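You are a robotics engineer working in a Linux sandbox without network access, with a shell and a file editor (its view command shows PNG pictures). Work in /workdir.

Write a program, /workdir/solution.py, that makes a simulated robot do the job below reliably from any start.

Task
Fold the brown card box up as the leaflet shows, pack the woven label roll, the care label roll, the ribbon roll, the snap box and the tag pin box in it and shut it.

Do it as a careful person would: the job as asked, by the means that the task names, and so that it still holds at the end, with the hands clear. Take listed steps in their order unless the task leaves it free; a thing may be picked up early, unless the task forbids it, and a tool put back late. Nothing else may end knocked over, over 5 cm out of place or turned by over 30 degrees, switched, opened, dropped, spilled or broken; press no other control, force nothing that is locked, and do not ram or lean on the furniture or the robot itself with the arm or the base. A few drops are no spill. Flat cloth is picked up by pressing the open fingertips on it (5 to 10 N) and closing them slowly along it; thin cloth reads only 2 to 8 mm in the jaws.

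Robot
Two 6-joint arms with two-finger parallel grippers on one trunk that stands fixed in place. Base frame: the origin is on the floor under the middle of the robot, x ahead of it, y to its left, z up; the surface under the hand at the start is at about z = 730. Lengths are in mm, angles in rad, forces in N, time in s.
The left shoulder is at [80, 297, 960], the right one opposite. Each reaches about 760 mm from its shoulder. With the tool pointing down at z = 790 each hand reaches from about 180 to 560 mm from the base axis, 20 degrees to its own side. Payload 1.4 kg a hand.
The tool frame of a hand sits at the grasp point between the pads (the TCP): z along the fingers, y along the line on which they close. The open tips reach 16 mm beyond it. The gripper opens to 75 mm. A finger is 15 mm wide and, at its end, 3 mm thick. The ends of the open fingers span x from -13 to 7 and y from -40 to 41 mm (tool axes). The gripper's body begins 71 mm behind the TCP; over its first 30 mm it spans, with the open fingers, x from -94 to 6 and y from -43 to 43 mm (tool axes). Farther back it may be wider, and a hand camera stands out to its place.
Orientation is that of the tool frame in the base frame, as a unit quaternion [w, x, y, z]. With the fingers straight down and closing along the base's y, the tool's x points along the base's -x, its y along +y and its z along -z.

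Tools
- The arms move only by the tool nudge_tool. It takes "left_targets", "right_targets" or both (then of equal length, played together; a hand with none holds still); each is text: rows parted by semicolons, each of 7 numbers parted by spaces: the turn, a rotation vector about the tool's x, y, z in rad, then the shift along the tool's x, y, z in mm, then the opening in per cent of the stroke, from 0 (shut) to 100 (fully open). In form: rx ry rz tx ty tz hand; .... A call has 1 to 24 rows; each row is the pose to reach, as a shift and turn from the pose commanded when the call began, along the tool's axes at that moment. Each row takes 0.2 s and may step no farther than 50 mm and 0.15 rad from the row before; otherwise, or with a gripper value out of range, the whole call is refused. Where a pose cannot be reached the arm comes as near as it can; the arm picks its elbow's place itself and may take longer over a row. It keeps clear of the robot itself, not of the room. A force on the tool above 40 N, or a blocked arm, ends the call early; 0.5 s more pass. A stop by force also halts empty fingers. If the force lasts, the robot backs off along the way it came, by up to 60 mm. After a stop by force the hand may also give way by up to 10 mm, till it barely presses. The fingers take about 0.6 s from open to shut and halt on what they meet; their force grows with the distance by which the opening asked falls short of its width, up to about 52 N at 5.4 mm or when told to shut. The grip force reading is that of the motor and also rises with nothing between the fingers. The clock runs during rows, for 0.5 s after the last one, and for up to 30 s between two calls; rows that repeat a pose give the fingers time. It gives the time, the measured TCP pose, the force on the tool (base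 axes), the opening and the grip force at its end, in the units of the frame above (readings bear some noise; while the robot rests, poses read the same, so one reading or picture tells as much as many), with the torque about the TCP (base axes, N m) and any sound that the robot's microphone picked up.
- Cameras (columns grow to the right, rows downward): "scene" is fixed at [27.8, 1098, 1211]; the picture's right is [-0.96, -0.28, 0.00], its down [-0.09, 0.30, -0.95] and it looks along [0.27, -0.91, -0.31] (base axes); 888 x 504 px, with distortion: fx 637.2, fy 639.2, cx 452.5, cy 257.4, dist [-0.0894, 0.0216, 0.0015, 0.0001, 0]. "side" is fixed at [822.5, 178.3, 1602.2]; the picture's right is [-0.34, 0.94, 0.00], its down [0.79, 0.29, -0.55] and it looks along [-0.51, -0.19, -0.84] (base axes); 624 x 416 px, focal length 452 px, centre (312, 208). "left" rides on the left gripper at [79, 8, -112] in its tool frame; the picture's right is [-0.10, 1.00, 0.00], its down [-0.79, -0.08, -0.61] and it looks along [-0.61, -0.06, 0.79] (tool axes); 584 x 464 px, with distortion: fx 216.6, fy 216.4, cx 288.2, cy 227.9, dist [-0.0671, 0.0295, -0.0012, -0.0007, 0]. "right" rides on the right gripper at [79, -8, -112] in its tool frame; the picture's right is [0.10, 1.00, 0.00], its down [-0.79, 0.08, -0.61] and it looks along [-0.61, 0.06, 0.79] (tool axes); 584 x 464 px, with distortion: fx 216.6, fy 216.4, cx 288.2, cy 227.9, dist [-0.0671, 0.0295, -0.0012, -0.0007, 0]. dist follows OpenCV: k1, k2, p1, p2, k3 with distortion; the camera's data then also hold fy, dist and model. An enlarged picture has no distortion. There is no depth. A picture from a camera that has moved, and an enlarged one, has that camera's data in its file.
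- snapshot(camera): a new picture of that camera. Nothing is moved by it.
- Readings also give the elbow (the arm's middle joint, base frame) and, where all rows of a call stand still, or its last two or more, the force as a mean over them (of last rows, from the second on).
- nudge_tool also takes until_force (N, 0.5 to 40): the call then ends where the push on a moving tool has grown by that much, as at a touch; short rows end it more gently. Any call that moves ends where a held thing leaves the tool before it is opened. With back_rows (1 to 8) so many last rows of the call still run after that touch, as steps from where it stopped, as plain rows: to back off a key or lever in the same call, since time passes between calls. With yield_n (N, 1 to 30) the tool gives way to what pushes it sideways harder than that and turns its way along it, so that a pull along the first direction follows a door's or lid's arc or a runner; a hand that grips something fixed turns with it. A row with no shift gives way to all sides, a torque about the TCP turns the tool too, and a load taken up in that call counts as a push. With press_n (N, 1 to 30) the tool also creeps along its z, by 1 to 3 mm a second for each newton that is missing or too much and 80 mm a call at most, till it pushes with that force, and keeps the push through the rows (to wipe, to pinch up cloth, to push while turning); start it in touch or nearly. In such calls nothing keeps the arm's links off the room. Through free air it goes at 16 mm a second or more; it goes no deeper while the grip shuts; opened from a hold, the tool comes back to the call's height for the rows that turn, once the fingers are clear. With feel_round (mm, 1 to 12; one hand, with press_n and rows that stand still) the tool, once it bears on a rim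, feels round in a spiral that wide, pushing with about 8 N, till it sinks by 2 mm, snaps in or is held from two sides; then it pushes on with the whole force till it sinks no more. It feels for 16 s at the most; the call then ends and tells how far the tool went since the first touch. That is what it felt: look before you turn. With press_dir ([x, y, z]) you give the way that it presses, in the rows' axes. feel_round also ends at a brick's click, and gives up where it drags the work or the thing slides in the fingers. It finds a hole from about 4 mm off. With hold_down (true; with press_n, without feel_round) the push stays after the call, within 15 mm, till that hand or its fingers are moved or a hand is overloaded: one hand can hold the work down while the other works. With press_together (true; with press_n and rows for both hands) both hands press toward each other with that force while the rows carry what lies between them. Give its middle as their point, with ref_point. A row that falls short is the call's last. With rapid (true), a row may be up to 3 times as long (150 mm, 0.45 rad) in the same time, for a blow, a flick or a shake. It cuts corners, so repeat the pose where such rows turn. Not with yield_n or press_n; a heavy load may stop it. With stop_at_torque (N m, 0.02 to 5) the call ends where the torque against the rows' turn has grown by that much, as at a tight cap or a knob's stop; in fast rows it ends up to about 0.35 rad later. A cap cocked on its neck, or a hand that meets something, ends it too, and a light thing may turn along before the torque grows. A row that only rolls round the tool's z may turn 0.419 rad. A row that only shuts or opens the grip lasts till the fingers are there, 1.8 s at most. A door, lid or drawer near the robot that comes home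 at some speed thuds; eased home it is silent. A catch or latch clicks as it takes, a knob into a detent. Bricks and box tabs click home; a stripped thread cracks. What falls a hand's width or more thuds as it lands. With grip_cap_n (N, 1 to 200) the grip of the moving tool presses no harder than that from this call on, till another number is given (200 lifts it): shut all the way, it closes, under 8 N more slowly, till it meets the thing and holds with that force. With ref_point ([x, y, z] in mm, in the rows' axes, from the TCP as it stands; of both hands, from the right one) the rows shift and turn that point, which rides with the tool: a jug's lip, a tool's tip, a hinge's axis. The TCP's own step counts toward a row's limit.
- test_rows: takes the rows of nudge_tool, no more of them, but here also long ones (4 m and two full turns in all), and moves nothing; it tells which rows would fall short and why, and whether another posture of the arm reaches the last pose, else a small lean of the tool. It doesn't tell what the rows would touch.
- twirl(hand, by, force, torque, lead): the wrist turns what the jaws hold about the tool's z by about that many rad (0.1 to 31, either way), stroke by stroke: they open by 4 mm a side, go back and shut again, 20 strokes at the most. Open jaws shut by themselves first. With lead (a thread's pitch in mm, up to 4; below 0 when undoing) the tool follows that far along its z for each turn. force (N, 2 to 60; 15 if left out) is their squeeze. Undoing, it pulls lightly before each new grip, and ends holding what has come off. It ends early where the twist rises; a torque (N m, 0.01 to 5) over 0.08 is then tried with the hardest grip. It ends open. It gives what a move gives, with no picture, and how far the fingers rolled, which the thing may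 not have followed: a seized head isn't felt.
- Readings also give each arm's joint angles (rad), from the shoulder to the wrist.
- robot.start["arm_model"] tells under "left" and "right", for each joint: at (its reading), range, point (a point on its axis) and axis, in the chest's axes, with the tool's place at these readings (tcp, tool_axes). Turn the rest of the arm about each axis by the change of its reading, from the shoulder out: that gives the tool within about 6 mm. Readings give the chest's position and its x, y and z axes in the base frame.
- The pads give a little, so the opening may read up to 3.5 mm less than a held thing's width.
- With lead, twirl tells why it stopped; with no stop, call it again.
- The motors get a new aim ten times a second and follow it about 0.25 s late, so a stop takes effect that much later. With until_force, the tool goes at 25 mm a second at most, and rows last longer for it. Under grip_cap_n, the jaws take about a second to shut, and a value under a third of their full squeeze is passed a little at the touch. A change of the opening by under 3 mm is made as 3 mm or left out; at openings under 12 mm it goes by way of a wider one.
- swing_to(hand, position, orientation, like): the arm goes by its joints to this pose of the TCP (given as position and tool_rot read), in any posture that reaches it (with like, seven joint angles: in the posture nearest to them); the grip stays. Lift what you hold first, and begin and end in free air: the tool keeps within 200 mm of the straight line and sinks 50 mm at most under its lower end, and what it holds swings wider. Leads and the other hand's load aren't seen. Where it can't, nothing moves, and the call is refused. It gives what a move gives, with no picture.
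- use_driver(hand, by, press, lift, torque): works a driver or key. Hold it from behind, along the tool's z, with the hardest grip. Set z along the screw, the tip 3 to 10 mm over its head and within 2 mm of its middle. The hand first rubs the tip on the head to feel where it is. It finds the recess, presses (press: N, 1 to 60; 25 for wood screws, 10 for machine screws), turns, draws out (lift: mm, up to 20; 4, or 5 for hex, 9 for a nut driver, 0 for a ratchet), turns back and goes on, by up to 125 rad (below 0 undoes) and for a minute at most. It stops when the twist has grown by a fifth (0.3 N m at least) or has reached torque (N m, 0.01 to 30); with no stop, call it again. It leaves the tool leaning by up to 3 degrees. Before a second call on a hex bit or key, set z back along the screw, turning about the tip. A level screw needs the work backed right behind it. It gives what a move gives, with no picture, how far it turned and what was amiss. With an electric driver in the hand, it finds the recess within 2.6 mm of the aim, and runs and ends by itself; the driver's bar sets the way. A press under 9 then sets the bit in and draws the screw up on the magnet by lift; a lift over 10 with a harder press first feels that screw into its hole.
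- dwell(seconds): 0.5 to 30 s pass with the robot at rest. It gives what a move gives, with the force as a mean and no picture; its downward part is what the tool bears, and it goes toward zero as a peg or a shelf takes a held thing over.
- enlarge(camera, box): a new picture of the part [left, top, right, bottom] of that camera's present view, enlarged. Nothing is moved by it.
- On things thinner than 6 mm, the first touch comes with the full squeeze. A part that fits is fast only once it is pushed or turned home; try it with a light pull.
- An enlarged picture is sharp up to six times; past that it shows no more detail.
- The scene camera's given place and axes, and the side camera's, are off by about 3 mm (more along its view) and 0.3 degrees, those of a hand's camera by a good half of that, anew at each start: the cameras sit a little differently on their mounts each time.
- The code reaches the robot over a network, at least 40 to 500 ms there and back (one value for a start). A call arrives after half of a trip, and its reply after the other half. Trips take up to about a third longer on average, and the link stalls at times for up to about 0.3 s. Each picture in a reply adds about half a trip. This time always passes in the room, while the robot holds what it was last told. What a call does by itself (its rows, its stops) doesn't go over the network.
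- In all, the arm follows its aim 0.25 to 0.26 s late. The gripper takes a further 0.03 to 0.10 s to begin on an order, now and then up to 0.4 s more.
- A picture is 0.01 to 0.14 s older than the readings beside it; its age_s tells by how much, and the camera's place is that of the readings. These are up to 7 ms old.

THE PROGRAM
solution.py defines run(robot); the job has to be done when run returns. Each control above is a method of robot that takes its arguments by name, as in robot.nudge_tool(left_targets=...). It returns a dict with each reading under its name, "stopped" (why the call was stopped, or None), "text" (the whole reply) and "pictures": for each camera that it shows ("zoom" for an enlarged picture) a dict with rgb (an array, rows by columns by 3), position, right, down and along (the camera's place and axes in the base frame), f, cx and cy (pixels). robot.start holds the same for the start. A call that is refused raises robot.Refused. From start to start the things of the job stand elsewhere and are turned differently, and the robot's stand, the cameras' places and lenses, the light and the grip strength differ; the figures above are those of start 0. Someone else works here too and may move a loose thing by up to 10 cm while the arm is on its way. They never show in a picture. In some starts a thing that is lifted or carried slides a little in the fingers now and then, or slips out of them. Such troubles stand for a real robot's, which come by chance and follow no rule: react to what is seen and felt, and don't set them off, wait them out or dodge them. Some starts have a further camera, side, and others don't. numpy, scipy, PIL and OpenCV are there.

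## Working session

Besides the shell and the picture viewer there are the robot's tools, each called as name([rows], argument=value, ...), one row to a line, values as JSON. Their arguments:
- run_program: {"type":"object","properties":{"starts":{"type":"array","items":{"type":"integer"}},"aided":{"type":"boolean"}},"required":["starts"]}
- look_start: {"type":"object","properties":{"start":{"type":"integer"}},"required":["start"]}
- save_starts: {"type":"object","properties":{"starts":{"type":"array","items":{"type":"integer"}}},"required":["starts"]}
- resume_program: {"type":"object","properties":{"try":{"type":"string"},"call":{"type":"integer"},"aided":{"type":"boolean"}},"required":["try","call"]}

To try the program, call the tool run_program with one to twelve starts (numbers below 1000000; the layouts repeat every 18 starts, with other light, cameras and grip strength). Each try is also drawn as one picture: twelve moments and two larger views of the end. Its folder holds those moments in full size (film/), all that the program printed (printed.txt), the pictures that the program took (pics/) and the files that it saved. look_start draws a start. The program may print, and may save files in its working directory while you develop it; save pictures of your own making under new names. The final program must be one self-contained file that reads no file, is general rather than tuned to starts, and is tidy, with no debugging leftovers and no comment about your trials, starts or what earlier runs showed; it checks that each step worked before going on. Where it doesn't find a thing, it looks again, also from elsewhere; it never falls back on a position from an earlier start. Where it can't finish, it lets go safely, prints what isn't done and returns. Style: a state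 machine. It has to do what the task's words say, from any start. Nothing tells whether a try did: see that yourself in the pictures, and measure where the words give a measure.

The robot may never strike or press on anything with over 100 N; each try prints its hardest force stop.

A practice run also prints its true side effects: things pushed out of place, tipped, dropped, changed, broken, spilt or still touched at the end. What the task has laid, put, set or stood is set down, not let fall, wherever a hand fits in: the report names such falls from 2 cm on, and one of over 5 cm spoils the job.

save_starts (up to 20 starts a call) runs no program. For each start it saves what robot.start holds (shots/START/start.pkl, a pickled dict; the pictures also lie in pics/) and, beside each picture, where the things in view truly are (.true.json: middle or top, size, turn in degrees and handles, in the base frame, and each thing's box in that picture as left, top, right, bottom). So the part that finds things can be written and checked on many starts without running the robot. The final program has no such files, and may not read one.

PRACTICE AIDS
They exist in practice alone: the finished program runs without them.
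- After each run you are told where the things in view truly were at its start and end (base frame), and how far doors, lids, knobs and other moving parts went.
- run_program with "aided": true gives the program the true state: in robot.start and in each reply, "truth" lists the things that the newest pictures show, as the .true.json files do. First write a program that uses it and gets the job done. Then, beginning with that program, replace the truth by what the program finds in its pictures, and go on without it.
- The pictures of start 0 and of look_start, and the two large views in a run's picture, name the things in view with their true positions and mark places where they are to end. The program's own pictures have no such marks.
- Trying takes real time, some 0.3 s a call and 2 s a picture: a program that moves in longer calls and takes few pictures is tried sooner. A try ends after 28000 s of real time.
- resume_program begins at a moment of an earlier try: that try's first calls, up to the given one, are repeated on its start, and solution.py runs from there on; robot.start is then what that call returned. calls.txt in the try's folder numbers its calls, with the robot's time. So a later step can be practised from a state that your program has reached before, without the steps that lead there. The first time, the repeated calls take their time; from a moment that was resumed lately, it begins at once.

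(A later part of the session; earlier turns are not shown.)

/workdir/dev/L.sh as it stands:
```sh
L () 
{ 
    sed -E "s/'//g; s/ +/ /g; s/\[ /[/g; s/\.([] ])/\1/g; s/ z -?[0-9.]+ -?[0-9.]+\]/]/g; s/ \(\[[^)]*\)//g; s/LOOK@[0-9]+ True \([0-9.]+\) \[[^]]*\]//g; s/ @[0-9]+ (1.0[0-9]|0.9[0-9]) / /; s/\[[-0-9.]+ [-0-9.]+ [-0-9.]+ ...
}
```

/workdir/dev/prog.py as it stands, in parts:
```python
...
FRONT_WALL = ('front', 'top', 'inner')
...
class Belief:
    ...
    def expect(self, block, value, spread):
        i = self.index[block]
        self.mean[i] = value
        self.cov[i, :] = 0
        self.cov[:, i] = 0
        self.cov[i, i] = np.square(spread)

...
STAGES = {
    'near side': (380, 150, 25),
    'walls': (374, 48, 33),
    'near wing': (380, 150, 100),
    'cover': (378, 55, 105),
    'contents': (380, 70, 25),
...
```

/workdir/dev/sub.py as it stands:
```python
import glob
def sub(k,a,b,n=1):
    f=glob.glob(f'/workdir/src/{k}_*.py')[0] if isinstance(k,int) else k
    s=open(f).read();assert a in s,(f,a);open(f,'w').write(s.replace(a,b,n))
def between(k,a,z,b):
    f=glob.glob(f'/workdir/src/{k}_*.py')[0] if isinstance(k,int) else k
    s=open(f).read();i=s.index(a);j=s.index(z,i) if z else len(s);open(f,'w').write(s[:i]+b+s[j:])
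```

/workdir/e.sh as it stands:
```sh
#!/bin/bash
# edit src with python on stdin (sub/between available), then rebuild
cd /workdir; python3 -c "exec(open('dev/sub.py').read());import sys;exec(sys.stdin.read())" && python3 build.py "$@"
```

```bash
cd /workdir; . dev/L.sh; L runs/078_start15 330; cat /tmp/scan1.txt
```

```text
[88]> bend right side 170 R s25 (25,-0.15,1,0.12) L s16 gap35  483,34,181 [2.4 -5.1 -1 ] rs=4 rfe=1/1 rbe=1/0
[104]> prise right side L s25 (0,0,-1,0) (0.2 z1 w75) (0.5 z2 w75) (0.9 z1 w61) (-0.3 z1 w60) (1.3 z2 w74) (0.9 z1 w60) (0.3 z1 w58) SHORT@117 0 = True
[117]> bend right side 170 R s25 (25,-0.15,1,0.2) L s15 gap35  485,32,182  rs=84/83 rfe=-11/-12 rbe=-12/-12
[135]> slide_box  L s25 ((0,-140),left,0,0,9) R s25 ((0,200),right,0,0,9) gap178  385,35,185 
> prise left side L s19 (25,-0.15,1,0) (-0.1 z-0 w74) (-0.1 z0 w74) (-0.3 z-1 w66) (-0.3 z-1 w65) (0.1 z0 w74) (-0.4 z-1 w66) (-0.4 z-1 w64) = True
[161]> slide_box  L s25 ((0,-140),left,0,0,9) R s25 ((0,200),right,0,0.25,9) gap208  380,33,185 ls=6
> bend left side 170 L s17 (25,-0.15,1,0.12) R s25 gap32  381,34,186 ls=84/83 lfe=-5/-10 lbe=-10/-10
[192]> fold_ear right front ear 140 L s25 (R,0.4,21.7) R s25 gap56   379,35,186 rs=80 rfe=79/80
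[205]> fold_ear left front ear 140 L s25 (R,0.4,18.6) R s25 gap81  382,33,186  ls=69/66 lfe=73/74
[220]> fold_ear right back ear 160 R s25 (R,0.4,24) L s25 gap34 LOOK@223 True (0.527,0.557)   379,32,186  rs=75 rbe=95/94
[235]> fold_ear left back ear 160 R s25 (R,0.4,20.6) L s25 gap32  381,34,186 ls=70/69 lbe=88/88
[250]> set_panel right side 95 L s25 (0,-0.25,1,0)  381,37,186 rs=84
[260]> set_panel left side 95 L s23 (25,0.5,-1,0)  386,31,186 ls=84/84
[270]> lift_front False L s25 (0,0,1,0) R s25 gap47
> lift_front True L s25 (0,0,1,0) R s16 gap35  384,31,186 rs=80/80 ls=79 front=46/47 top=1/1 inner=5/1
[294]> roll_front L s25 (-15,0,1,0) R s16 gap39 = False  @320 0.82 385,30,185 ls=78/83 front=54/54 top=6/46 inner=54/9
[320]> roll_front L s25 (0,-0.15,1,0) R s12 gap43 LOOK@323 True (0.665,0.625)  @337 heard: click, click = True  386,30,185 rs=90 ls=90/89 rfe=90 lfe=90/90 front=89/89 top=86/88 inner=93/91
[348]> tow_box  L s25 (0,0,-1,0)  476,101,185 
> prise right wing R s25 (0,0,1,0) (0.4 z-2 w74) (0.9 z-3 w74) (0.6 z-2 w61) (0.4 z-2 w60) (1.0 z-2 w75) (0.5 z-2 w60) (1.1 z-2 w52) = True
[374]> bend right wing 170 R s25 (26,-0.3,1,0.2) L s-5 gap28  474,99,185  rw=100/97
[391]> tow_box  L s25 (0,0,-1,0)  381,105,185 
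> prise left wing R s22 (-26,0.15,-1,0) (-0.5 z-2 w75) (-0.2 z-3 w74) (-1.0 z-5 w58) (-1.5 z-5 w56) (-0.1 z-4 w75) (-0.5 z-4 w57) (-0.3 z-5 w52) = True
[417]> bend left wing 170 R s14 (-26,0.15,1,0.2) L s21 gap27  387,102,184 lw=98/98
[436]> prise flap R s25 (0,0,-1,0) (0.2 z-1 w75) (0.7 z-2 w74) (0.0 z-2 w58) (-0.4 z-3 w44) = False  385,102,184 flap=9/5
[450]> bend flap 125 R s25 (55,0,-1,0.2) L s10 gap26  384,104,184 flap=51/54
[466]> tow_box  L s25 (0,0,-1,0)  396,26,185 
> lift_back R s25 (right wing,-15,-1) L s22 gap28  395,25,185 back=18 lid=1/-0 rw=92/90
[491]> lid False R s25 (0,0,-1,0) L s25 (0,0,-1,0) gap112  395,24,185 back=43 lid=-0/1
[504]stopped at 504
              rWp   rWb 
 476  40 175   25   -12;
 476  40 185   25   -10,
 476  40 195   25   -10 
 476  70 175   25    12;
 476  70 185   25    -7;
 476  70 195   25    -8 
 476 100 175   25     8,
 476 100 185   25    -9;
 476 100 195   25    -6,
 476 130 175   25    10,
 476 130 185   25    -7;
 476 130 195   25     2,
 476 160 175   25     8,
 476 160 185   25     1;
 476 160 195   25,    8,
 430  70 185   25    12;
 430 100 185   25    11;
 430 130 185   25     4,
```

```bash
cd /workdir; python3 dev/scan.py "[(x,y,w) for x,w in ((420,195),(446,185),(461,180),(476,175)) for y in (65,90,115)]" rWp,rWb > /tmp/scan1.txt & python3 dev/scan.py "[(x,y,w) for x,w in ((380,185),(380,175),(400,180)) for y in (90,115)]+[(380,-105,-5),(380,-80,-5),(380,-105,5)]" rWp,rWb,lWp,lWb,Fp,Fb; wait; cat /tmp/scan1.txt
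```

```text
              rWp   rWb   lWp   lWb    Fp    Fb 
 380  90 185   22     8,   24,    6,   25    10 
 380 115 185   25     9,   20,    9,   25     2 
 380  90 175   14,    5,   25    11,   25     8,
 380 115 175   14,    6,   25     8,   25    11,
 400  90 180   25     6,   25,   15,   25     3 
 400 115 180   25    12,   21,    4;   25     5 
 380-105  -5   23     9,   23,    7,   25     8,
 380 -80  -5   22     6;   25,   17,   25    10 
 380-105   5   14,    5,   25     9,   25    10,
              rWp   rWb 
 420  65 195   25     4 
 420  90 195   25    13 
 420 115 195   25    15 
 446  65 185   25     7;
 446  90 185   25     9;
 446 115 185   25     9;
 461  65 180   25    11;
 461  90 180   25    11;
 461 115 180   25     7,
 476  65 175   25    12;
 476  90 175   25    12;
 476 115 175   25     9,
```

```bash
cd /workdir; ./e.sh dev <<'EOF'
sub(8,"STAGES={'near side':(380,150,25),'walls':(374,48,33),'near wing':(380,150,100),'cover':(378,55,105),'contents':(380,70,25)}","STAGES={'near side':(380,150,25,4),'walls':(374,48,33,5),'near wing':(395,97,105,15),'cover':(382,55,92,-3),'contents':(380,70,25,4)}")
sub(8,"its least distance from the table's edge, and how far it lies to the side that its front faces.","its least distance from the table's edge, how far it lies to the side that its front faces, and by how many degrees its lid is turned away from the robot.")
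sub(8,"least_x,from_edge,y=STAGES","least_x,from_edge,y,turn=STAGES")
sub(8,"np.radians(185)","np.radians(180+turn)");sub(8,"np.radians(-5)","np.radians(-turn)")
sub(6,"zip(FRONT_WALL,(50,52,55)): belief.expect(name,angle,8)","zip(FRONT_WALL,(52,48,15)): belief.expect(name,angle,8)")
EOF
python3 dev/scan.py "[(395,105,195),(380,105,195),(382,92,177),(405,92,177)]" rWp,rWb,lWp,lWb,Fp,Fb
```

```text
3286 lines; long: [1043, 1171, 2594, 2885]
              rWp   rWb   lWp   lWb    Fp    Fb 
 395 105 195   25    15,  -99   -99    25     4,
 380 105 195   25     9,   -4,   -6;   25     6 
 382  92 177   19,    3,   25    11,   25     6,
 405  92 177   25     0,   24,    4;   25     5 
```

run_program(starts=[1,2,3,5,6,8], aided=true)

```text
start 1: the program ran to its end; ended at 995 s after 492 calls; force stops 2, the hardest at 42 N; side effects: none; picture: runs/079_start1/film.png
truly, at the start (base frame, mm): brown card box middle [360.0, 204.0, 731.0], turned 172.0 degrees; woven label roll middle [483.0, -118.0, 739.0], turned -84.0 degrees; brown card box inside top [359.0, 202.0, 733.0], turned 172.0 degrees; care label roll middle [565.0, -11.0, 740.0], turned 88.0 degrees; ribbon roll middle [514.0, 71.0, 738.0], turned -3.0 degrees; snap box middle [567.0, 251.0, 740.0], turned -143.0 degrees; tag pin box middle [640.0, 373.0, 740.0], turned 1.0 degrees; brown card box lid flap middle [323.0, -46.0, 731.0], turned to 0.0 degrees (shut 90.0, open 0.0); brown card box right lid wing middle [226.0, 46.0, 731.0], turned to 0.0 degrees (shut 90.0, open 0.0); brown card box lid middle [334.0, 32.0, 731.0], turned to -0.0 degrees (shut 90.0, open 0.0); brown card box right front ear middle [255.0, 312.0, 731.0], turned to -0.0 degrees (shut 90.0,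 open 0.0); brown card box right side middle [242.0, 221.0, 731.0], turned to 0.0 degrees (shut 90.0, open 0.0); brown card box front wall middle [373.0, 292.0, 731.0], turned to -0.0 degrees (shut 90.0, open 0.0); brown card box wall top middle [377.0, 318.0, 731.0], turned to -0.0 degrees (shut 90.0, open 0.0); brown card box inner wall middle [380.0, 343.0, 731.0], turned to 0.0 degrees (shut 90.0, open 0.0); brown card box right back ear middle [229.0, 133.0, 731.0], turned to 0.0 degrees (shut 90.0, open 0.0)
truly, at the end (base frame, mm): brown card box middle [378.0, 41.0, 731.0], turned -174.0 degrees; woven label roll middle [503.0, -292.0, 739.0], turned -115.0 degrees; brown card box inside top [379.0, 39.0, 733.0], turned -174.0 degrees; care label roll middle [565.0, -11.0, 740.0], turned 88.0 degrees; ribbon roll middle [571.0, 156.0, 738.0], turned -2.0 degrees; snap box middle [567.0, 251.0, 740.0], turned -143.0 degrees; tag pin box middle [640.0, 373.0, 740.0], turned 1.0 degrees; brown card box lid flap middle [404.0, -210.0, 732.0], turned to 0.3 degrees (shut 90.0, open 0.0); small square tray middle [320.0, 510.0, 741.0], turned -90.0 degrees; brown card box right lid wing middle [288.0, -145.0, 732.0], turned to 0.3 degrees (shut 90.0, open 0.0); brown card box wall top middle [372.0, 104.0, 777.0], turned to 76.7 degrees (shut 90.0, open 0.0); brown card box right front ear middle [304.0, 97.0, 754.0], turned to 89.6 degrees (shut 90.0, open 0.0); brown card box front wall middle [372.0, 108.0, 754.0], turned to 89.5 degrees (shut 90.0, open 0.0); brown card box inner wall middle [372.0, 101.0, 756.0], turned to 102.2 degrees (shut 90.0, open 0.0); brown card box lid middle [396.0, -131.0, 732.0], turned to -0.3 degrees (shut 90.0, open 0.0);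 brown card box left front ear middle [440.0, 111.0, 755.0], turned to 89.6 degrees (shut 90.0, open 0.0)
truly, parts that move: brown card box lid flap turns from 90 (shut) to 0 (open) degrees: 0 at the start, 0 to 0.4 on the way, 0.3 at the end; brown card box right lid wing turns from 90 (shut) to 0 (open) degrees: 0 at the start, 0 to 0.3 on the way, 0.3 at the end; brown card box lid turns from 90 (shut) to 0 (open) degrees: -0 at the start, -0.3 to 1.3 on the way, -0.3 at the end; brown card box right front ear turns from 90 (shut) to 0 (open) degrees: -0 at the start, -78.4 to 150.9 on the way, 89.6 at the end; brown card box right side turns from 90 (shut) to 0 (open) degrees: 0 at the start, 0 to 160.9 on the way, 89 at the end; brown card box front wall turns from 90 (shut) to 0 (open) degrees: -0 at the start, -0.3 to 101.8 on the way, 89.5 at the end; brown card box wall top turns from 90 (shut) to 0 (open) degrees: -0 at the start, -0.1 to 98.8 on the way, 76.7 at the end; brown card box inner wall turns from 90 (shut) to 0 (open) degrees: 0 at the start, 0 to 108.5 on the way, 102.2 at the end

start 2: the program ran to its end; ended at 1321 s after 778 calls; force stops 0; side effects: none; picture: runs/079_start2/film.png
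truly, at the start (base frame, mm): brown card box middle [383.0, 56.0, 731.0], turned 179.0 degrees; woven label roll middle [649.0, -163.0, 739.0], turned -44.0 degrees; brown card box inside top [383.0, 54.0, 733.0], turned 179.0 degrees; care label roll middle [672.0, -25.0, 740.0], turned 43.0 degrees; ribbon roll middle [595.0, 93.0, 738.0], turned 7.0 degrees; snap box middle [587.0, 339.0, 740.0], turned -136.0 degrees; tag pin box middle [645.0, 163.0, 740.0], turned 81.0 degrees; brown card box right lid wing middle [270.0, -117.0, 731.0], turned to 0.0 degrees (shut 90.0, open 0.0); brown card box lid middle [379.0, -117.0, 731.0], turned to -0.0 degrees (shut 90.0, open 0.0); brown card box right back ear middle [262.0, -30.0, 731.0], turned to 0.0 degrees (shut 90.0, open 0.0); brown card box back wall middle [381.0, -33.0, 731.0], turned to -0.0 degrees (shut 90.0, open 0.0); brown card box lid flap middle [377.0, -197.0, 731.0], turned to 0.0 degrees (shut 90.0, open 0.0); brown card box right side middle [264.0, 59.0, 731.0], turned to 0.0 degrees (shut 90.0, open 0.0); brown card box left lid wing middle [487.0, -122.0, 731.0], turned to 0.0 degrees (shut 90.0, open 0.0); brown card box left back ear middle [500.0, -35.0, 731.0], turned to 0.0 degrees (shut 90.0, open 0.0); brown card box right front ear middle [266.0, 151.0, 731.0], turned to -0.0 degrees (shut 90.0, open 0.0)
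truly, at the end (base frame, mm): brown card box middle [383.0, 18.0, 731.0], turned -176.0 degrees; woven label roll middle [386.0, -10.0, 742.0], turned -25.0 degrees; brown card box inside top [383.0, 16.0, 733.0], turned -176.0 degrees; care label roll middle [327.0, -15.0, 743.0], turned 62.0 degrees; ribbon roll middle [436.0, -2.0, 741.0], turned -14.0 degrees; snap box middle [341.0, 43.0, 743.0], turned -176.0 degrees; tag pin box middle [414.0, 52.0, 743.0], turned 3.0 degrees; small square tray middle [370.0, 460.0, 741.0], turned -90.0 degrees; brown card box wall top middle [379.0, 81.0, 777.0], turned to 81.7 degrees (shut 90.0, open 0.0); brown card box right front ear middle [311.0, 76.0, 754.0], turned to 89.6 degrees (shut 90.0, open 0.0); spare label bundle middle [335.0, 572.0, 742.0], turned -84.0 degrees; brown card box front wall middle [378.0, 84.0, 754.0], turned to 89.4 degrees (shut 90.0, open 0.0); brown card box inner wall middle [379.0, 77.0, 755.0], turned to 97.3 degrees (shut 90.0, open 0.0); thread reel middle [415.0, 570.0, 757.0], turned 90.0 degrees; brown card box lid flap middle [379.0, 73.0, 752.0], turned to 84.0 degrees (shut 90.0, open 0.0); brown card box right back ear middle [316.0, -50.0, 754.0], turned to 89.6 degrees (shut 90.0, open 0.0)
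truly, parts that move: brown card box right lid wing turns from 90 (shut) to 0 (open) degrees: 0 at the start, 0 to 172 on the way, 90 at the end; brown card box lid turns from 90 (shut) to 0 (open) degrees: -0 at the start, -0.5 to 95.6 on the way, 95.6 at the end; brown card box right back ear turns from 90 (shut) to 0 (open) degrees: 0 at the start, -28 to 164 on the way, 89.6 at the end; brown card box back wall turns from 90 (shut) to 0 (open) degrees: -0 at the start, -1 to 90.6 on the way, 87.4 at the end; brown card box lid flap turns from 90 (shut) to 0 (open) degrees: 0 at the start, 0 to 115.1 on the way, 84 at the end; brown card box right side turns from 90 (shut) to 0 (open) degrees: 0 at the start, 0 to 149.6 on the way, 88.8 at the end; brown card box left lid wing turns from 90 (shut) to 0 (open) degrees: 0 at the start, 0 to 172 on the way, 96 at the end; brown card box left back ear turns from 90 (shut) to 0 (open) degrees: 0 at the start, -10.8 to 161.7 on the way, 89.6 at the end

start 3: the program ran to its end; ended at 658 s after 349 calls; force stops 0; side effects: none; picture: runs/079_start3/film.png
truly, at the start (base frame, mm): brown card box middle [426.0, -85.0, 731.0], turned 166.0 degrees; woven label roll middle [621.0, -258.0, 739.0], turned 13.0 degrees; brown card box inside top [426.0, -86.0, 733.0], turned 166.0 degrees; care label roll middle [639.0, -140.0, 740.0], turned 100.0 degrees; ribbon roll middle [678.0, 53.0, 738.0], turned -177.0 degrees; snap box middle [488.0, 138.0, 740.0], turned -102.0 degrees; tag pin box middle [638.0, -40.0, 740.0], turned -68.0 degrees; brown card box right lid wing middle [278.0, -229.0, 731.0], turned to 0.0 degrees (shut 90.0, open 0.0); brown card box lid middle [384.0, -253.0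, 731.0], turned to -0.0 degrees (shut 90.0, open 0.0); brown card box right back ear middle [289.0, -142.0, 731.0], turned to 0.0 degrees (shut 90.0, open 0.0); brown card box back wall middle [405.0, -171.0, 731.0], turned to -0.0 degrees (shut 90.0, open 0.0); brown card box lid flap middle [365.0, -330.0, 731.0], turned to 0.0 degrees (shut 90.0, open 0.0); brown card box right side middle [311.0, -56.0, 731.0], turned to 0.0 degrees (shut 90.0, open 0.0); spare label bundle middle [335.0, 472.0, 742.0], turned -84.0 degrees; brown card box left lid wing middle [489.0, -282.0, 731.0], turned to 0.0 degrees (shut 90.0, open 0.0); thread reel middle [415.0, 470.0, 757.0], turned 90.0 degrees
truly, at the end (base frame, mm): brown card box middle [385.0, 46.0, 732.0], turned -173.0 degrees; woven label roll middle [621.0, -258.0, 739.0], turned 13.0 degrees; brown card box inside top [386.0, 44.0, 733.0], turned -173.0 degrees; care label roll middle [639.0, -140.0, 740.0], turned 100.0 degrees; ribbon roll middle [678.0, 53.0, 738.0], turned -177.0 degrees; snap box middle [563.0, -339.0, 740.0], turned 178.0 degrees; tag pin box middle [638.0, -40.0, 740.0], turned -68.0 degrees; small square tray middle [370.0, 360.0, 741.0], turned -90.0 degrees; spare label bundle middle [335.0, 472.0, 742.0], turned -84.0 degrees; thread reel middle [415.0, 470.0, 757.0], turned 90.0 degrees; brown card box inner wall middle [369.0, 186.0, 732.0], turned to 0.4 degrees (shut 90.0, open 0.0); brown card box lid flap middle [415.0, -205.0, 732.0], turned to 0.3 degrees (shut 90.0, open 0.0); brown card box wall top middle [372.0, 160.0, 732.0], turned to 0.2 degrees (shut 90.0, open 0.0); brown card box right lid wing middle [298.0, -142.0, 732.0], turned to 0.4 degrees (shut 90.0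, open 0.0); brown card box right front ear middle [306.0, 106.0, 757.0], turned to 77.7 degrees (shut 90.0, open 0.0); brown card box front wall middle [375.0, 135.0, 732.0], turned to -0.0 degrees (shut 90.0, open 0.0)
truly, parts that move: brown card box right lid wing turns from 90 (shut) to 0 (open) degrees: 0 at the start, 0 to 0.5 on the way, 0.4 at the end; brown card box lid turns from 90 (shut) to 0 (open) degrees: -0 at the start, -0.3 to 0.5 on the way, -0.1 at the end; brown card box right back ear turns from 90 (shut) to 0 (open) degrees: 0 at the start, -27.5 to 167.7 on the way, 91.2 at the end; brown card box back wall turns from 90 (shut) to 0 (open) degrees: -0 at the start, -0.4 to 4 on the way, 0.1 at the end; brown card box lid flap turns from 90 (shut) to 0 (open) degrees: 0 at the start, 0 to 0.4 on the way, 0.3 at the end; brown card box right side turns from 90 (shut) to 0 (open) degrees: 0 at the start, 0 to 149.1 on the way, 83.8 at the end; brown card box left lid wing turns from 90 (shut) to 0 (open) degrees: 0 at the start, 0 to 0.3 on the way, 0.2 at the end; brown card box wall top turns from 90 (shut) to 0 (open) degrees: -0 at the start, -0.3 to 14.2 on the way, 0.2 at the end

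start 5: the program ran to its end; ended at 1741 s after 1194 calls; force stops 0; side effects: none; picture: runs/079_start5/film.png
truly, at the start (base frame, mm): brown card box middle [327.0, 156.0, 731.0], turned 165.0 degrees; woven label roll middle [448.0, -174.0, 739.0], turned -93.0 degrees; brown card box inside top [327.0, 154.0, 733.0], turned 165.0 degrees; care label roll middle [504.0, -13.0, 740.0], turned 75.0 degrees; ribbon roll middle [549.0, 77.0, 738.0], turned 100.0 degrees; snap box middle [524.0, 168.0, 740.0], turned 53.0 degrees; tag pin box middle [537.0, 280.0, 740.0], turned 174.0 degrees; brown card box lid flap middle [263.0, -89.0, 731.0], turned to 0.0 degrees (shut 90.0, open 0.0); brown card box lid middle [283.0, -12.0, 731.0], turned to -0.0 degrees (shut 90.0, open 0.0); brown card box left lid wing middle [387.0, -42.0, 731.0], turned to 0.0 degrees (shut 90.0, open 0.0); brown card box right lid wing middle [177.0, 13.0, 731.0], turned to 0.0 degrees (shut 90.0, open 0.0); brown card box back wall middle [304.0, 70.0, 731.0], turned to -0.0 degrees (shut 90.0, open 0.0); brown card box left back ear middle [420.0, 40.0, 731.0], turned to 0.0 degrees (shut 90.0, open 0.0); brown card box right back ear middle [189.0, 100.0, 731.0], turned to 0.0 degrees (shut 90.0, open 0.0); brown card box front wall middle [350.0, 242.0, 731.0], turned to -0.0 degrees (shut 90.0, open 0.0); brown card box wall top middle [356.0, 267.0, 731.0], turned to -0.0 degrees (shut 90.0, open 0.0)
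truly, at the end (base frame, mm): brown card box middle [384.0, 28.0, 731.0], turned -176.0 degrees; woven label roll middle [326.0, -4.0, 742.0], turned 14.0 degrees; brown card box inside top [384.0, 27.0, 733.0], turned -176.0 degrees; care label roll middle [381.0, -1.0, 743.0], turned 93.0 degrees; ribbon roll middle [436.0, 6.0, 741.0], turned 28.0 degrees; snap box middle [342.0, 50.0, 743.0], turned -175.0 degrees; tag pin box middle [537.0, 280.0, 740.0], turned 174.0 degrees; brown card box lid flap middle [397.0, -172.0, 850.0], turned to 55.8 degrees (shut 90.0, open 0.0); brown card box right lid wing middle [301.0, -122.0, 810.0], turned to 89.8 degrees (shut 90.0, open 0.0); brown card box lid middle [394.0, -124.0, 795.0], turned to -0.3 degrees (shut 90.0, open 0.0); small square tray middle [270.0, 510.0, 741.0], turned -90.0 degrees; brown card box wall top middle [380.0, 92.0, 777.0], turned to 81.5 degrees (shut 90.0, open 0.0); brown card box right front ear middle [312.0, 87.0, 754.0], turned to 89.6 degrees (shut 90.0, open 0.0); brown card box front wall middle [380.0, 95.0, 754.0], turned to 89.4 degrees (shut 90.0, open 0.0); brown card box left lid wing middle [484.0, -110.0, 810.0], turned to 94.6 degrees (shut 90.0, open 0.0); brown card box inner wall middle [380.0, 88.0, 755.0], turned to 97.5 degrees (shut 90.0, open 0.0)
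truly, parts that move: brown card box lid flap turns from 90 (shut) to 0 (open) degrees: 0 at the start, 0 to 112.8 on the way, 55.8 at the end; brown card box lid turns from 90 (shut) to 0 (open) degrees: -0 at the start, -2.9 to 12.1 on the way, -0.3 at the end; brown card box left lid wing turns from 90 (shut) to 0 (open) degrees: 0 at the start, 0 to 172 on the way, 94.6 at the end; brown card box right lid wing turns from 90 (shut) to 0 (open) degrees: 0 at the start, 0 to 172 on the way, 89.8 at the end; brown card box back wall turns from 90 (shut) to 0 (open) degrees: -0 at the start, -0.8 to 58.4 on the way, 36.9 at the end; brown card box left back ear turns from 90 (shut) to 0 (open) degrees: 0 at the start, -28.1 to 162.2 on the way, 87.5 at the end; brown card box right back ear turns from 90 (shut) to 0 (open) degrees: 0 at the start, -29.4 to 164.9 on the way, 92.8 at the end; brown card box front wall turns from 90 (shut) to 0 (open) degrees: -0 at the start, -0.7 to 98.7 on the way, 89.4 at the end

start 6: the program ran to its end; ended at 1542 s after 845 calls; force stops 0; side effects: none; picture: runs/079_start6/film.png
truly, at the start (base frame, mm): brown card box middle [326.0, 84.0, 731.0], turned 149.0 degrees; woven label roll middle [503.0, -228.0, 739.0], turned -2.0 degrees; brown card box inside top [325.0, 82.0, 733.0], turned 149.0 degrees; care label roll middle [425.0, -132.0, 740.0], turned 92.0 degrees; ribbon roll middle [533.0, -12.0, 738.0], turned 151.0 degrees; snap box middle [551.0, 72.0, 740.0], turned 71.0 degrees; tag pin box middle [546.0, 266.0, 740.0], turned -179.0 degrees; brown card box left lid wing middle [330.0, -123.0, 731.0], turned to 0.0 degrees (shut 90.0, open 0.0); brown card box lid middle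 [238.0, -65.0, 731.0], turned to -0.0 degrees (shut 90.0, open 0.0); brown card box left back ear middle [383.0, -53.0, 731.0], turned to 0.0 degrees (shut 90.0, open 0.0); brown card box lid flap middle [197.0, -134.0, 731.0], turned to 0.0 degrees (shut 90.0, open 0.0); brown card box front wall middle [372.0, 161.0, 731.0], turned to -0.0 degrees (shut 90.0, open 0.0); brown card box back wall middle [281.0, 7.0, 731.0], turned to -0.0 degrees (shut 90.0, open 0.0); brown card box right side middle [224.0, 145.0, 731.0], turned to 0.0 degrees (shut 90.0, open 0.0); brown card box wall top middle [385.0, 183.0, 731.0], turned to -0.0 degrees (shut 90.0, open 0.0); brown card box right front ear middle [271.0, 223.0, 731.0], turned to -0.0 degrees (shut 90.0, open 0.0)
truly, at the end (base frame, mm): brown card box middle [376.0, 26.0, 731.0], turned -177.0 degrees; woven label roll middle [322.0, 0.0, 742.0], turned -43.0 degrees; brown card box inside top [376.0, 24.0, 733.0], turned -177.0 degrees; care label roll middle [380.0, 0.0, 743.0], turned -11.0 degrees; ribbon roll middle [433.0, 4.0, 741.0], turned 94.0 degrees; snap box middle [334.0, 51.0, 743.0], turned 3.0 degrees; tag pin box middle [411.0, 59.0, 743.0], turned -177.0 degrees; small square tray middle [270.0, 410.0, 741.0], turned -90.0 degrees; spare label bundle middle [235.0, 522.0, 742.0], turned -84.0 degrees; folded yellow t-shirt middle [475.0, 451.0, 761.0], turned -89.0 degrees; brown card box wall top middle [372.0, 89.0, 777.0], turned to 88.1 degrees (shut 90.0, open 0.0); folded yellow t-shirt middle [485.0, 455.0, 740.0], turned -91.0 degrees; brown card box right front ear middle [305.0, 85.0, 754.0], turned to 89.6 degrees (shut 90.0, open 0.0); brown card box front wall middle [372.0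, 93.0, 754.0], turned to 89.4 degrees (shut 90.0, open 0.0); brown card box inner wall middle [373.0, 86.0, 755.0], turned to 91.3 degrees (shut 90.0, open 0.0); brown card box lid flap middle [373.0, 81.0, 752.0], turned to 83.6 degrees (shut 90.0, open 0.0)
truly, parts that move: brown card box left lid wing turns from 90 (shut) to 0 (open) degrees: 0 at the start, 0 to 172 on the way, 95.5 at the end; brown card box lid turns from 90 (shut) to 0 (open) degrees: -0 at the start, -0.5 to 95.6 on the way, 95.6 at the end; brown card box left back ear turns from 90 (shut) to 0 (open) degrees: 0 at the start, -25.8 to 163.9 on the way, 89.5 at the end; brown card box lid flap turns from 90 (shut) to 0 (open) degrees: 0 at the start, 0 to 111.1 on the way, 83.6 at the end; brown card box front wall turns from 90 (shut) to 0 (open) degrees: -0 at the start, -0.3 to 98.4 on the way, 89.4 at the end; brown card box back wall turns from 90 (shut) to 0 (open) degrees: -0 at the start, -1.1 to 90.6 on the way, 87.4 at the end; brown card box right side turns from 90 (shut) to 0 (open) degrees: 0 at the start, 0 to 161.4 on the way, 89.8 at the end; brown card box wall top turns from 90 (shut) to 0 (open) degrees: -0 at the start, -0.2 to 98.4 on the way, 88.1 at the end

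start 8: the program ran to its end; ended at 1758 s after 860 calls; force stops 1, the hardest at 40 N; side effects: none; picture: runs/079_start8/film.png
truly, at the start (base frame, mm): brown card box middle [393.0, 201.0, 731.0], turned 152.0 degrees; woven label roll middle [548.0, -100.0, 739.0], turned -9.0 degrees; brown card box inside top [392.0, 200.0, 733.0], turned 152.0 degrees; care label roll middle [549.0, 33.0, 740.0], turned 64.0 degrees; ribbon roll middle [640.0, 119.0, 738.0], turned -74.0 degrees; snap box middle [622.0, 363.0, 740.0], turned -149.0 degrees; tag pin box middle [557.0, 140.0, 740.0], turned 65.0 degrees; brown card box right front ear middle [330.0, 337.0, 731.0], turned to -0.0 degrees (shut 90.0, open 0.0); brown card box front wall middle [434.0, 280.0, 731.0], turned to -0.0 degrees (shut 90.0, open 0.0); brown card box wall top middle [446.0, 303.0, 731.0], turned to -0.0 degrees (shut 90.0, open 0.0); brown card box inner wall middle [458.0, 326.0, 731.0], turned to 0.0 degrees (shut 90.0, open 0.0); brown card box right side middle [287.0, 256.0, 731.0], turned to 0.0 degrees (shut 90.0, open 0.0); brown card box lid flap middle [276.0, -23.0, 731.0], turned to 0.0 degrees (shut 90.0, open 0.0); small square tray middle [320.0, 510.0, 741.0], turned -90.0 degrees; brown card box right back ear middle [246.0, 177.0, 731.0], turned to 0.0 degrees (shut 90.0, open 0.0); brown card box left front ear middle [541.0, 227.0, 731.0], turned to -0.0 degrees (shut 90.0, open 0.0)
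truly, at the end (base frame, mm): brown card box middle [388.0, 49.0, 731.0], turned -179.0 degrees; woven label roll middle [387.0, 18.0, 742.0], turned 5.0 degrees; brown card box inside top [389.0, 47.0, 733.0], turned -179.0 degrees; care label roll middle [331.0, 21.0, 743.0], turned 50.0 degrees; ribbon roll middle [445.0, 23.0, 741.0], turned -89.0 degrees; snap box middle [349.0, 76.0, 743.0], turned -179.0 degrees; tag pin box middle [425.0, 73.0, 743.0], turned 0.0 degrees; small square tray middle [320.0, 510.0, 741.0], turned -90.0 degrees; brown card box lid flap middle [388.0, 102.0, 794.0], turned to 88.6 degrees (shut 90.0, open 0.0); brown card box wall top middle [387.0, 112.0, 777.0], turned to 90.6 degrees (shut 90.0, open 0.0); brown card box right front ear middle [319.0, 111.0, 754.0], turned to 89.6 degrees (shut 90.0, open 0.0); brown card box front wall middle [387.0, 116.0, 754.0], turned to 89.3 degrees (shut 90.0, open 0.0); brown card box inner wall middle [387.0, 109.0, 754.0], turned to 88.5 degrees (shut 90.0, open 0.0); brown card box right lid wing middle [296.0, 44.0, 779.0], turned to 89.7 degrees (shut 90.0, open 0.0); brown card box left front ear middle [456.0, 113.0, 754.0], turned to 89.6 degrees (shut 90.0, open 0.0); brown card box lid middle [389.0, 38.0, 794.0], turned to 78.2 degrees (shut 90.0, open 0.0)
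truly, parts that move: brown card box right front ear turns from 90 (shut) to 0 (open) degrees: -0 at the start, -78.9 to 123.7 on the way, 89.6 at the end; brown card box front wall turns from 90 (shut) to 0 (open) degrees: -0 at the start, -0.3 to 96.6 on the way, 89.3 at the end; brown card box wall top turns from 90 (shut) to 0 (open) degrees: -0 at the start, -0.1 to 98.7 on the way, 90.6 at the end; brown card box inner wall turns from 90 (shut) to 0 (open) degrees: 0 at the start, 0 to 110.1 on the way, 88.5 at the end; brown card box right side turns from 90 (shut) to 0 (open) degrees: 0 at the start, 0 to 161.5 on the way, 89.6 at the end; brown card box lid flap turns from 90 (shut) to 0 (open) degrees: 0 at the start, 0 to 95.5 on the way, 88.6 at the end; brown card box right back ear turns from 90 (shut) to 0 (open) degrees: 0 at the start, -78.9 to 164.6 on the way, 89.2 at the end; brown card box left front ear turns from 90 (shut) to 0 (open) degrees: -0 at the start, -26.6 to 136.7 on the way, 89.6 at the end
```

```bash
cd /workdir; . dev/L.sh; for s in 1 3; do echo == $s; L runs/079_start$s 230 | sed -E 's/\(-?[0-9.]+ z-?[0-9]+ w([0-9]+)\)/\1/g' | grep -v -E "^(> (pick_up|set_down|search)|hold)" | cut -c1-210; done
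```

```text
== 1
 [0] 361,200,172 
[33]hold ribbon roll spot (left,16,5.76) s14
[49]hold woven label roll spot (right,0,0.524) s14
[65]> slide_box  L s25 ((0,-140),left,0,0,9) R s25 ((0,200),right,0.25,0.25,9) gap36  380,44,183 
> prise right side L s20 (0,-0.15,-1,0)  75 74 63 38 = False  377,44,183 rs=2 rfe=-0 rbe=0/0
[90]> prise right side L s18 (25,-0.15,-1,0) 74 74 63 41 = False  373,44,183 rs=2 rfe=-0/0 rbe=0/0
[104]> prise right side L s13 (0,-0.15,-1,0) 74 74 62 41 = False  370,43,183 rs=1 rfe=-0 rbe=0/0
[118]> prise right side L s12 (25,-0.15,-1,0) 74 74 60 37 = False  366,43,184 rs=1 rfe=0 rbe=0/0
[132]> slide_box  L s25 ((55,-140),left,0,0,9) R s25 ((0,200),right,0,0,9) gap156  378,26,184 
> prise right side L s20 (25,-0.15,-1,0) 75 74 60 35 = False  376,26,184 rs=2 rfe=1 rbe=1/0
[157]> prise right side L s7 (0,0,-1,0) 75 75 62 61 75 62 61 = True
[170]> bend right side 170 R s22 (25,0,1,0.12) L s25 gap24  373,21,186 rs=89 rfe=-40/-40 rbe=-41/-40
[187]> prise left side L s25 (25,-0.15,1,0)  75 75 66 64 74 65 63 = True
[200]> bend left side 170 L s12 (25,-0.15,1,0.2) R s25 gap32
sides: the left hand cannot reach 
> withdraw  376,23,187 ls=12/7 lfe=-1/0 lbe=-0/0
[206]> prise left side L s25 (25,-0.15,1,0) 75 75 63 61 75 62 58 = True
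[219]> bend left side 170 L s17 (25,-0.15,1,0.12) R s25 gap32  377,26,187 ls=85/84 lfe=-12/-12 lbe=-12/-12
[236]> fold_ear right front ear 140 L s6 (R,0.8,21.8) R s25 gap31 SHORT@244 12  377,24,187 rs=95 rfe=94/94
[253]> fold_ear left front ear 140 L s25 (R,0.4,18.5) R s25 gap88  379,22,187 ls=75/74 lfe=79/80
[268]> fold_ear right back ear 160 R s25 (R,0,26.3) L s25 gap35  377,24,188 rs=82 rfe=94/55 rbe=94/94
[282]> fold_ear left back ear 160 R s25 (R,0,20.8) L s25 gap36 STOP@286 stopped in row 11 (left hand): the force
ears: stopped: stopped in row 11 (left hand): the force on the tool passed its limit at 41 N (the readings are from after the stop); the commanded pose is now the measured one
> withdraw  376,21,188 ls=75/74 rfe=94 lbe=-13/-12
[295]> fold_ear left back ear 160 R s25 (R,0,20.9) L s25 gap63 STOP@299 stopped in row 11 (left hand): the force
ears: stopped: stopped in row 11 (left hand): the force on the tool passed its limit at 42 N (the readings are from after the stop); the commanded pose is now the measured one
> withdraw  375,20,189 ls=75/74 lbe=-13/-12
[308]> fold_ear left back ear 160 R s25 (R,0.4,19.8) L s25 gap72  375,18,188 ls=73/73 lbe=91/91
[323]> set_panel right side 95 L s24 (0,0,1,0)  376,22,189 rs=89 rfe=94/48
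[333]> set_panel left side 95 L s25 (0,0.5,-1,0)  379,17,189 ls=85/85 rfe=94
[343]> lift_front False L s25 (0,0,1,0) R s25 gap35
> lift_front True L s25 (0,0,1,0) R s20 gap33  @367 0.85 378,17,189 rs=89/70 front=44/45 top=4/4 inner=3/1
[367]> roll_front L s25 (0,0.15,1,0) R s24 gap24 LOOK@370 True (0.696,0.392,0.701)  = False  382,8,187 rs=81/80 ls=82/80 front=56/57 top=27/41 inner=20/2
[393]> slide_box  L s25 ((0,15),left,0,0,6) R s25 ((0,200),right,0.5,0.25,12) gap42  374,36,186 lfe=79/90 top=27/41 inner=20/1
> roll_front L s25 (-15,0,1,0) R s22 gap22 STOP@412 stopped in row 3 (left hand): the held t STOP@414 stopped in row 3 (left hand): the held t = False  @434 0.82 374,35,186 rs=81/89 ls=82/85 lfe=79/87 front=55/
[434]> roll_front L s25 (-15,0,1,0) R s22 gap22 = False  @460 0.85 374,36,186 rs=81/89 lfe=79/90 front=56/58 top=52/58 inner=54/49
[460]> roll_front L s25 (0,0,1,0) R s12 gap40 STOP@471 stopped in row 3 (left hand): the held t = False  @489 0.73 380,38,185 rs=81/89 ls=82/88 lfe=80/90 front=89/90 top=70/77 inner=120/102
[489]Not done: could not lock the front wall (state front) The box is not shut Still to pack: woven label roll, care label roll, ribbon roll, snap box, tag pin box.
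== 3
 [0] 430,-90,166 
[33]hold snap box spot (right,42,0) s14
[49]> slide_box  L s25 ((55,-140),left,0,0,9) R s25 ((0,200),right,0,0,9) gap62  434,19,183 
> prise right side R s25 (0,0,1,0) 75 75 64 63 75 62 60 = True
[73]> bend right side 170 R s25 (25,-0.15,1,0.2) L s25 gap28  438,15,183 rs=84/84 rfe=-12/-12 rbe=-13/-13
[90]> slide_box  L s21 ((55,-140),left,0,0,9) R s25 ((0,200),right,0,0,9) gap148  381,38,185 
> prise left side L s25 (25,-0.15,1,0) 75 75 66 64 74 66 63 = True
[114]> bend left side 170 L s15 (25,-0.15,1,0.12) R s25 gap32  382,42,187 ls=86/86 lfe=-14/-14 lbe=-14/-14
[131]> fold_ear right front ear 140 L s18 (R,0.4,24.3) R s25 gap33  380,42,187 rs=78 rfe=81/78
[146]> fold_ear left front ear 140 L s25 (R,0.8,20.1) R s25 gap44  382,42,187 ls=77/76 lfe=75/75
[161]> fold_ear right back ear 160 R s25 (R,0.4,24.8) L s25 gap46  381,40,187 rs=74 rbe=92/91
[176]> fold_ear left back ear 160 R s25 (R,0,24.4) L s25 gap37  382,42,187 ls=75/74 lbe=82/82
[191]> fold_ear left back ear 160 R s25 (R,0.8,12.3) L s24 gap29  382,41,187 ls=74/74 lbe=87/87
[206]> set_panel right side 95 L s25 (0,-0.25,1,0)  382,42,187 rs=85
[216]> set_panel left side 95 L s21 (0,0.5,-1,0)  385,38,187 ls=87/86
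[226]> lift_front False L s-2 (15,-0.15,1,0) R s25 gap47
> lift_front True L s-1 (15,-0.15,1,0) R s20 gap33  384,39,187 front=0/0 top=-0/-0 inner=-0/0
[250]> lift_front False L s-3 (15,-0.15,1,0) R s25 gap75
> lift_front True L s0 (15,-0.3,1,0) R s20 gap32  384,40,187 front=0/0 top=-0/-0 inner=-0/-0
[274]> lift_front False L s-5 (0,-0.15,1,0) R s25 gap44
> lift_front True L s-4 (0,-0.15,1,0) R s19 gap36  385,41,187 front=-0/0 top=-0/-0 inner=1/-0
[298]> lift_front False L s-5 (15,-0.15,1,0) R s25 gap75
> lift_front True L s-3 (15,-0.15,1,0) R s20 gap33  385,42,187 front=0/0 top=-0/-0 inner=-0/-0
[322]> lift_front False L s-5 (15,-0.15,1,0) R s25 gap47
> lift_front True L s-7 (-15,-0.15,1,0) R s14 gap45  386,44,187 front=0/-0 top=-0/0 inner=-0/0
[346]Not done: could not lock the front wall (state front) The box is not shut Still to pack: woven label roll, care label roll, ribbon roll, snap box, tag pin box.
```

```bash
cd /workdir; cat > dev/L2.sh <<'EOF'
. /workdir/dev/L.sh
M () { L $1 400 | sed -E 's/\(-?[0-9.]+ z-?[0-9]+ w([0-9]+)\)/\1/g; s/stopped in row ([0-9]+) \(([lr])[a-z]* hand\): /r\1\2 /g; s/\(the readings are.*//; s/ +/ /g' | cut -c1-${2:-210}; }
EOF
. dev/L2.sh; for s in 2 6; do echo == $s; M runs/079_start$s | grep -v -E "^(> (pick_up|set_down|search)|hold)"; done
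```

```text
== 2
 [0] 387,57,-181 LOOK@22 False (0,0,0) [2.5 2.7 0 ] LOOK@25 False (0,0,0) [2.5 2.7 0 ]
[33]> slide_box L s25 ((0,-140),left,0,0,9) R s25 ((0,200),right,0,0,9) gap147 421,24,-177 
> prise right side R s25 (0,0,1,0) LOOK@47 False (0,0,0) 
sides: the box does not look as expected
> withdraw 422,24,-177 rs=3/0 rfe=0/0 rbe=1/0
[53]> prise right side L s25 (0,0,-1,0) 75 74 60 59 75 59 58 = True
[66]> bend right side 170 R s25 (25,-0.15,1,0.2) L s23 gap34 LOOK@69 False (0,0,0) 
sides: the box does not look as expected
> withdraw 414,24,-177 rs=5 rfe=1/0 rbe=2/0
[76]> prise right side L s25 (25,0,-1,0) 75 75 58 57 74 56 54 = True
[89]> bend right side 170 R s25 (0,-0.15,1,0.2) L s20 gap34 411,21,-174 rs=84/84 rfe=-12/-13 rbe=-13/-13
[106]> slide_box L s25 ((0,-140),left,0,0,9) R s25 ((0,200),right,0,0,9) gap173 379,34,-174 
> prise left side L s25 (25,-0.15,1,0) 75 75 67 64 74 66 64 = True
[130]> bend left side 170 L s15 (25,-0.15,1,0.12) R s25 gap33 377,39,-172 ls=84/84 lfe=-9/-10 lbe=-10/-11
[147]> fold_ear right front ear 140 L s17 (R,0.8,9.6) R s25 gap40 377,39,-172 rs=79 rfe=75/76
[162]> fold_ear left front ear 140 L s22 (R,0.4,11.7) R s25 gap69 378,38,-172 ls=77/77 lfe=75/77
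[177]> fold_ear right back ear 160 R s25 (R,0.4,24.8) L s25 gap46 376,36,-172 rs=76 rbe=88/87
[192]> fold_ear left back ear 160 R s25 (R,0.4,19.7) L s25 gap62 377,37,-173 ls=73/72 lbe=86/86
[207]> set_panel right side 95 L s25 (0,-0.25,1,0) 377,39,-172 rs=85
[217]> fold_ear left back ear 160 R s25 (R,0.4,14.7) L s25 gap37 378,40,-172 ls=73/72 lbe=92/92
[232]> set_panel left side 95 L s25 (0,0.5,-1,0) 382,34,-173 ls=85/84
[242]> lift_front False L s25 (0,0,1,0) R s25 gap33
> lift_front True L s25 (0,0,1,0) R s25 gap38 381,34,-173 rs=78/77 ls=80 front=44/46 top=3/1 inner=3/1
[266]> roll_front L s25 (0,0,1,0) R s20 gap37 = False @292 0.74 381,32,-173 rs=78/84 rfe=74/85 lfe=76/85 front=54/56 top=41/48 inner=10/2
[292]> roll_front L s25 (15,0,1,0) R s20 gap32 STOP@301 r3l the held t = False @321 0.73 385,33,-174 rs=78/84 ls=80/84 rfe=74 lfe=76/85 front=54/56 top=52/57 inner=55/51
[321]> roll_front L s25 (-15,0.15,1,0) R s25 gap27 STOP@330 r3l the held t STOP@333 r3l the held t STOP@336 r3l the held t = False @352 0.62 389,37,-175 rs=78/88 ls=80/88 lfe=76/90 front=89/90 top=75/76 inner=1
[352]> tow_box L s25 (0,0.25,-1,0) LOOK@355 True (0.654,0.69) [2.6 2.5 0.7] @365 0.72 374,34,-174 rs=78 ls=80/89 lfe=77/90 inner=114/102
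> roll_front L s25 (15,0,1,0) R s21 gap30 LOOK@368 True (0.678,0.674) @374 heard: click, click = True 376,34,-175 rs=89 rfe=90 top=86/81 inner=93/98
[391]> tow_box L s25 (0,0,-1,0) 395,105,-165 
> prise right wing R s25 (0,0,1,0) 75 75 59 58 75 59 57 = True
[417]> bend right wing 170 R s25 (26,-0.15,-1,0.2) L s12 gap41 391,105,-165 rw=97/96
[436]> tow_box L s25 (0,0,-1,0) 383,91,-183 
> prise left wing R s25 (-13,0,-1,0) 75 75 57 56 75 57 55 = True
[462]> bend left wing 170 R s25 (-26,0.3,-1,0.2) L s17 gap25 392,86,-185 lw=26/20
[478]> bend left wing 170 R s25 (-26,0.15,-1,0.12) L s15 gap35 394,84,-186 lw=97/97
[493]> prise flap R s25 (0,0,-1,0) 75 75 57 56 SHORT@503 0 75 4 0 = True
[506]> bend flap 125 R s25 (55,-0.15,-1,0.2) L s25 gap35 LOOK@510 True (0.325,1) 378,112,-178 flap=27/33
[523]> tow_box L s25 (-30,0,-1,0) 383,93,-183 flap=28
> bend flap 125 R s24 (55,-0.15,-1,0.12) L s25 gap30 382,95,-182 flap=55/58
[549]> tow_box L s25 (0,0,-1,0) 383,26,-176 
> lift_back R s25 (right wing,-15,-1) L s25 gap28 382,26,-176 back=18 lid=0/-0 rw=92/90
[574]> lid False R s25 (0,0,-1,0) L s25 (0,0,-1,0) gap122 381,25,-176 back=42 lid=1/1
[587]hold woven label roll slot (right,37,0.262) s14
[610]hold care label roll slot (right,47,0.262) s-5
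[626]hold care label roll slot (right,16,0.262) s8
[649]hold ribbon roll slot (left,31,6.02) s9
pack: the ribbon roll has moved
> withdraw 383,24,-176 
[660]hold ribbon roll slot (left,31,0) s9
[682]hold snap box slot (left,16,4.71) s6
[704]hold snap box slot (left,0,4.71) s14
[726]hold tag pin box slot (left,31,4.71) s7
[748]> lid True R s25 (0,0,-1,0) L s-12 (0,0.3,-1,0) gap68 [771] 385,21,-176 back=86/87 lid=95/96 flap=93/84
DONE 778 1321.2
== 6
 [0] 330,85,149 
[37]hold ribbon roll spot (right,24,0.524) s14
[53]hold woven label roll spot (right,0,1.31) s14
[69]hold care label roll spot (right,24,0.524) s14
[85]> slide_box L s25 ((0,-140),left,0,0,9) R s23 ((-45,200),right,0,0.25,9) gap130 376,23,178 
> prise right side R s11 (0,0.15,1,0) 75 75 65 52 = False 372,23,178 rs=2 rfe=1/0 rbe=1
[113]> slide_box L s25 ((0,-140),left,0,0.25,9) R s25 ((0,200),right,0,0.25,9) gap244 379,24,181 [5.9 1.1 0 ]
> prise right side L s13 (25,-0.15,-1,0) 75 75 64 21 = False 373,24,181 rs=2 rfe=1 rbe=1/0
[138]> prise right side L s8 (25,-0.15,-1,0) 75 74 60 59 75 60 58 = True
[151]> bend right side 170 R s14 (25,-0.15,1,0.2) L s20 gap33 368,16,184 rs=90 rfe=-40/-41 rbe=-41/-41
[168]> prise left side L s24 (25,-0.15,1,0) 75 75 64 34 = False 371,18,184 [8.3 1.2 0 ] ls=0/0 lfe=1/0 lbe=1/0
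[182]> prise left side L s23 (25,-0.15,1,0) 75 75 63 32 = False 375,18,184 [7.5 1.5 0 ] ls=0/0 lfe=1/0 lbe=1/0
[196]> prise left side L s21 (25,-0.15,1,0) 75 75 63 19 = False 378,19,184 [7.6 1.9 -0 ] ls=0/0 lfe=1/0 lbe=1/0
[210]> prise left side L s19 (25,-0.15,1,0) 75 74 60 39 = False 380,19,184 ls=1/0 lfe=1/0 lbe=0/0
[224]> prise left side L s17 (25,-0.15,1,0) 75 75 64 44 = False 382,20,184 ls=0/0 lfe=1/0 lbe=1/0
[238]> prise left side L s21 (0,-0.3,1,0) 75 74 66 30 = False 385,20,184 ls=1/1 lfe=1/0 lbe=1/0
[252]> prise left side L s13 (25,-0.15,1,0) 75 74 58 37 = False 387,20,184 ls=2/2 lfe=1/0 lbe=1/0
[266]> slide_box L s25 ((0,-140),left,0.25,0,9) R s25 ((0,200),right,0,0,9) gap193 375,33,185 
> prise left side L s25 (25,-0.15,1,0) 75 75 61 58 75 58 57 = True
[290]> bend left side 170 L s19 (25,-0.15,1,0.12) R s24 gap37 381,36,186 [7.9 0.8 0 ] ls=84/84 lfe=-11/-11 lbe=-11/-11
[307]> fold_ear right front ear 140 L s5 (R,0.8,19.1) R s25 gap49 370,27,190 rs=94/94 rfe=99
[322]> fold_ear left front ear 140 L s23 (R,0.8,17) R s25 gap42 371,27,191 ls=74/73 lfe=72/73
[337]> fold_ear right back ear 160 R s25 (R,0,31.2) L s25 gap46 370,25,190 rs=83 rfe=99/55 rbe=91/91
[351]> fold_ear left back ear 160 R s25 (R,0.4,19.9) L s25 gap44 372,25,190 ls=72/72 rfe=99 lbe=91/90
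[366]> set_panel right side 95 L s24 (0,0,1,0) 371,27,190 rs=90 rfe=99/55
[376]> set_panel left side 95 L s25 (0,0.5,-1,0) 376,22,189 ls=85/84 rfe=99
[386]> lift_front False L s25 (0,0,1,0) R s25 gap36 
> lift_front True L s25 (0,0,1,0) R s25 gap41 @410 0.85 375,22,189 rs=90/70 ls=78/76 front=45/44 top=0/6 inner=5/1
[410]> roll_front L s25 (-15,0,1,0) R s25 gap34 = False @436 0.89 375,20,189 rs=90/89 ls=78/84 lfe=72/83 front=52/54 top=45/47 inner=15/12
[436]> roll_front L s25 (15,-0.15,1,0) R s21 gap32 STOP@445 r3l the held t = False @465 0.89 375,20,189 ls=78/84 lfe=72/83 front=53/54 top=47/57 inner=50/38
[465]> roll_front L s25 (-15,0,1,0) R s25 gap34 @483 heard: click, click = True 377,22,189 ls=90/90 rfe=90 lfe=90/90 front=89/89 top=86/90 inner=93/89
[494]> tow_box L s25 (0,0,-1,0) 394,107,195 
> prise right wing R s25 (0,0,1,0) 75 75 58 57 75 57 55 = True
[520]> bend right wing 170 R s25 (13,-0.15,1,0.2) L s12 gap30 389,104,195 rw=99/97
[538]> tow_box L s25 (0,0,-1,0) 383,94,177 
> prise left wing R s25 (-13,0,-1,0) 75 75 58 57 75 57 54 = True
[564]> bend left wing 170 R s25 (-26,0.3,-1,0.2) L s12 gap24 393,89,175 lw=97/96
[589]> prise flap R s25 (0,0,-1,0) 75 75 58 56 75 56 54 = True
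[602]> bend flap 125 R s25 (55,0,-1,0.2) L s7 gap27 389,87,176 flap=54/57
[619]> tow_box L s25 (0,0,-1,0) 380,26,184 
> lift_back R s25 (right wing,-15,-1) L s25 gap27 381,27,183 back=19 lid=1/-0 rw=91/90
[644]> lid False R s25 (0,0,-1,0) L s25 (0,0,-1,0) gap118 379,24,183 back=45 lid=1/4
[657]hold woven label roll slot (right,0,1.57) s13
[680]hold care label roll slot (right,0,2.36) s10
[702]hold ribbon roll slot (right,31,0.524) s11
[725]hold snap box slot (left,24,4.71) s8
[747]> search ITEM@759 wlr 1.06 [9 2] 0 = ()
[779]hold tag pin box slot (left,8,4.71) s14
[801]> search ITEM@813 wlr 0.993 [9 2] 0 = ()
[817]> lid True R s25 (0,0,-1,0) L s-7 (0,0,-1,0) gap73 [838] 382,27,184 back=86/87 lid=96/96 flap=92/84
DONE 845 1542.0
```

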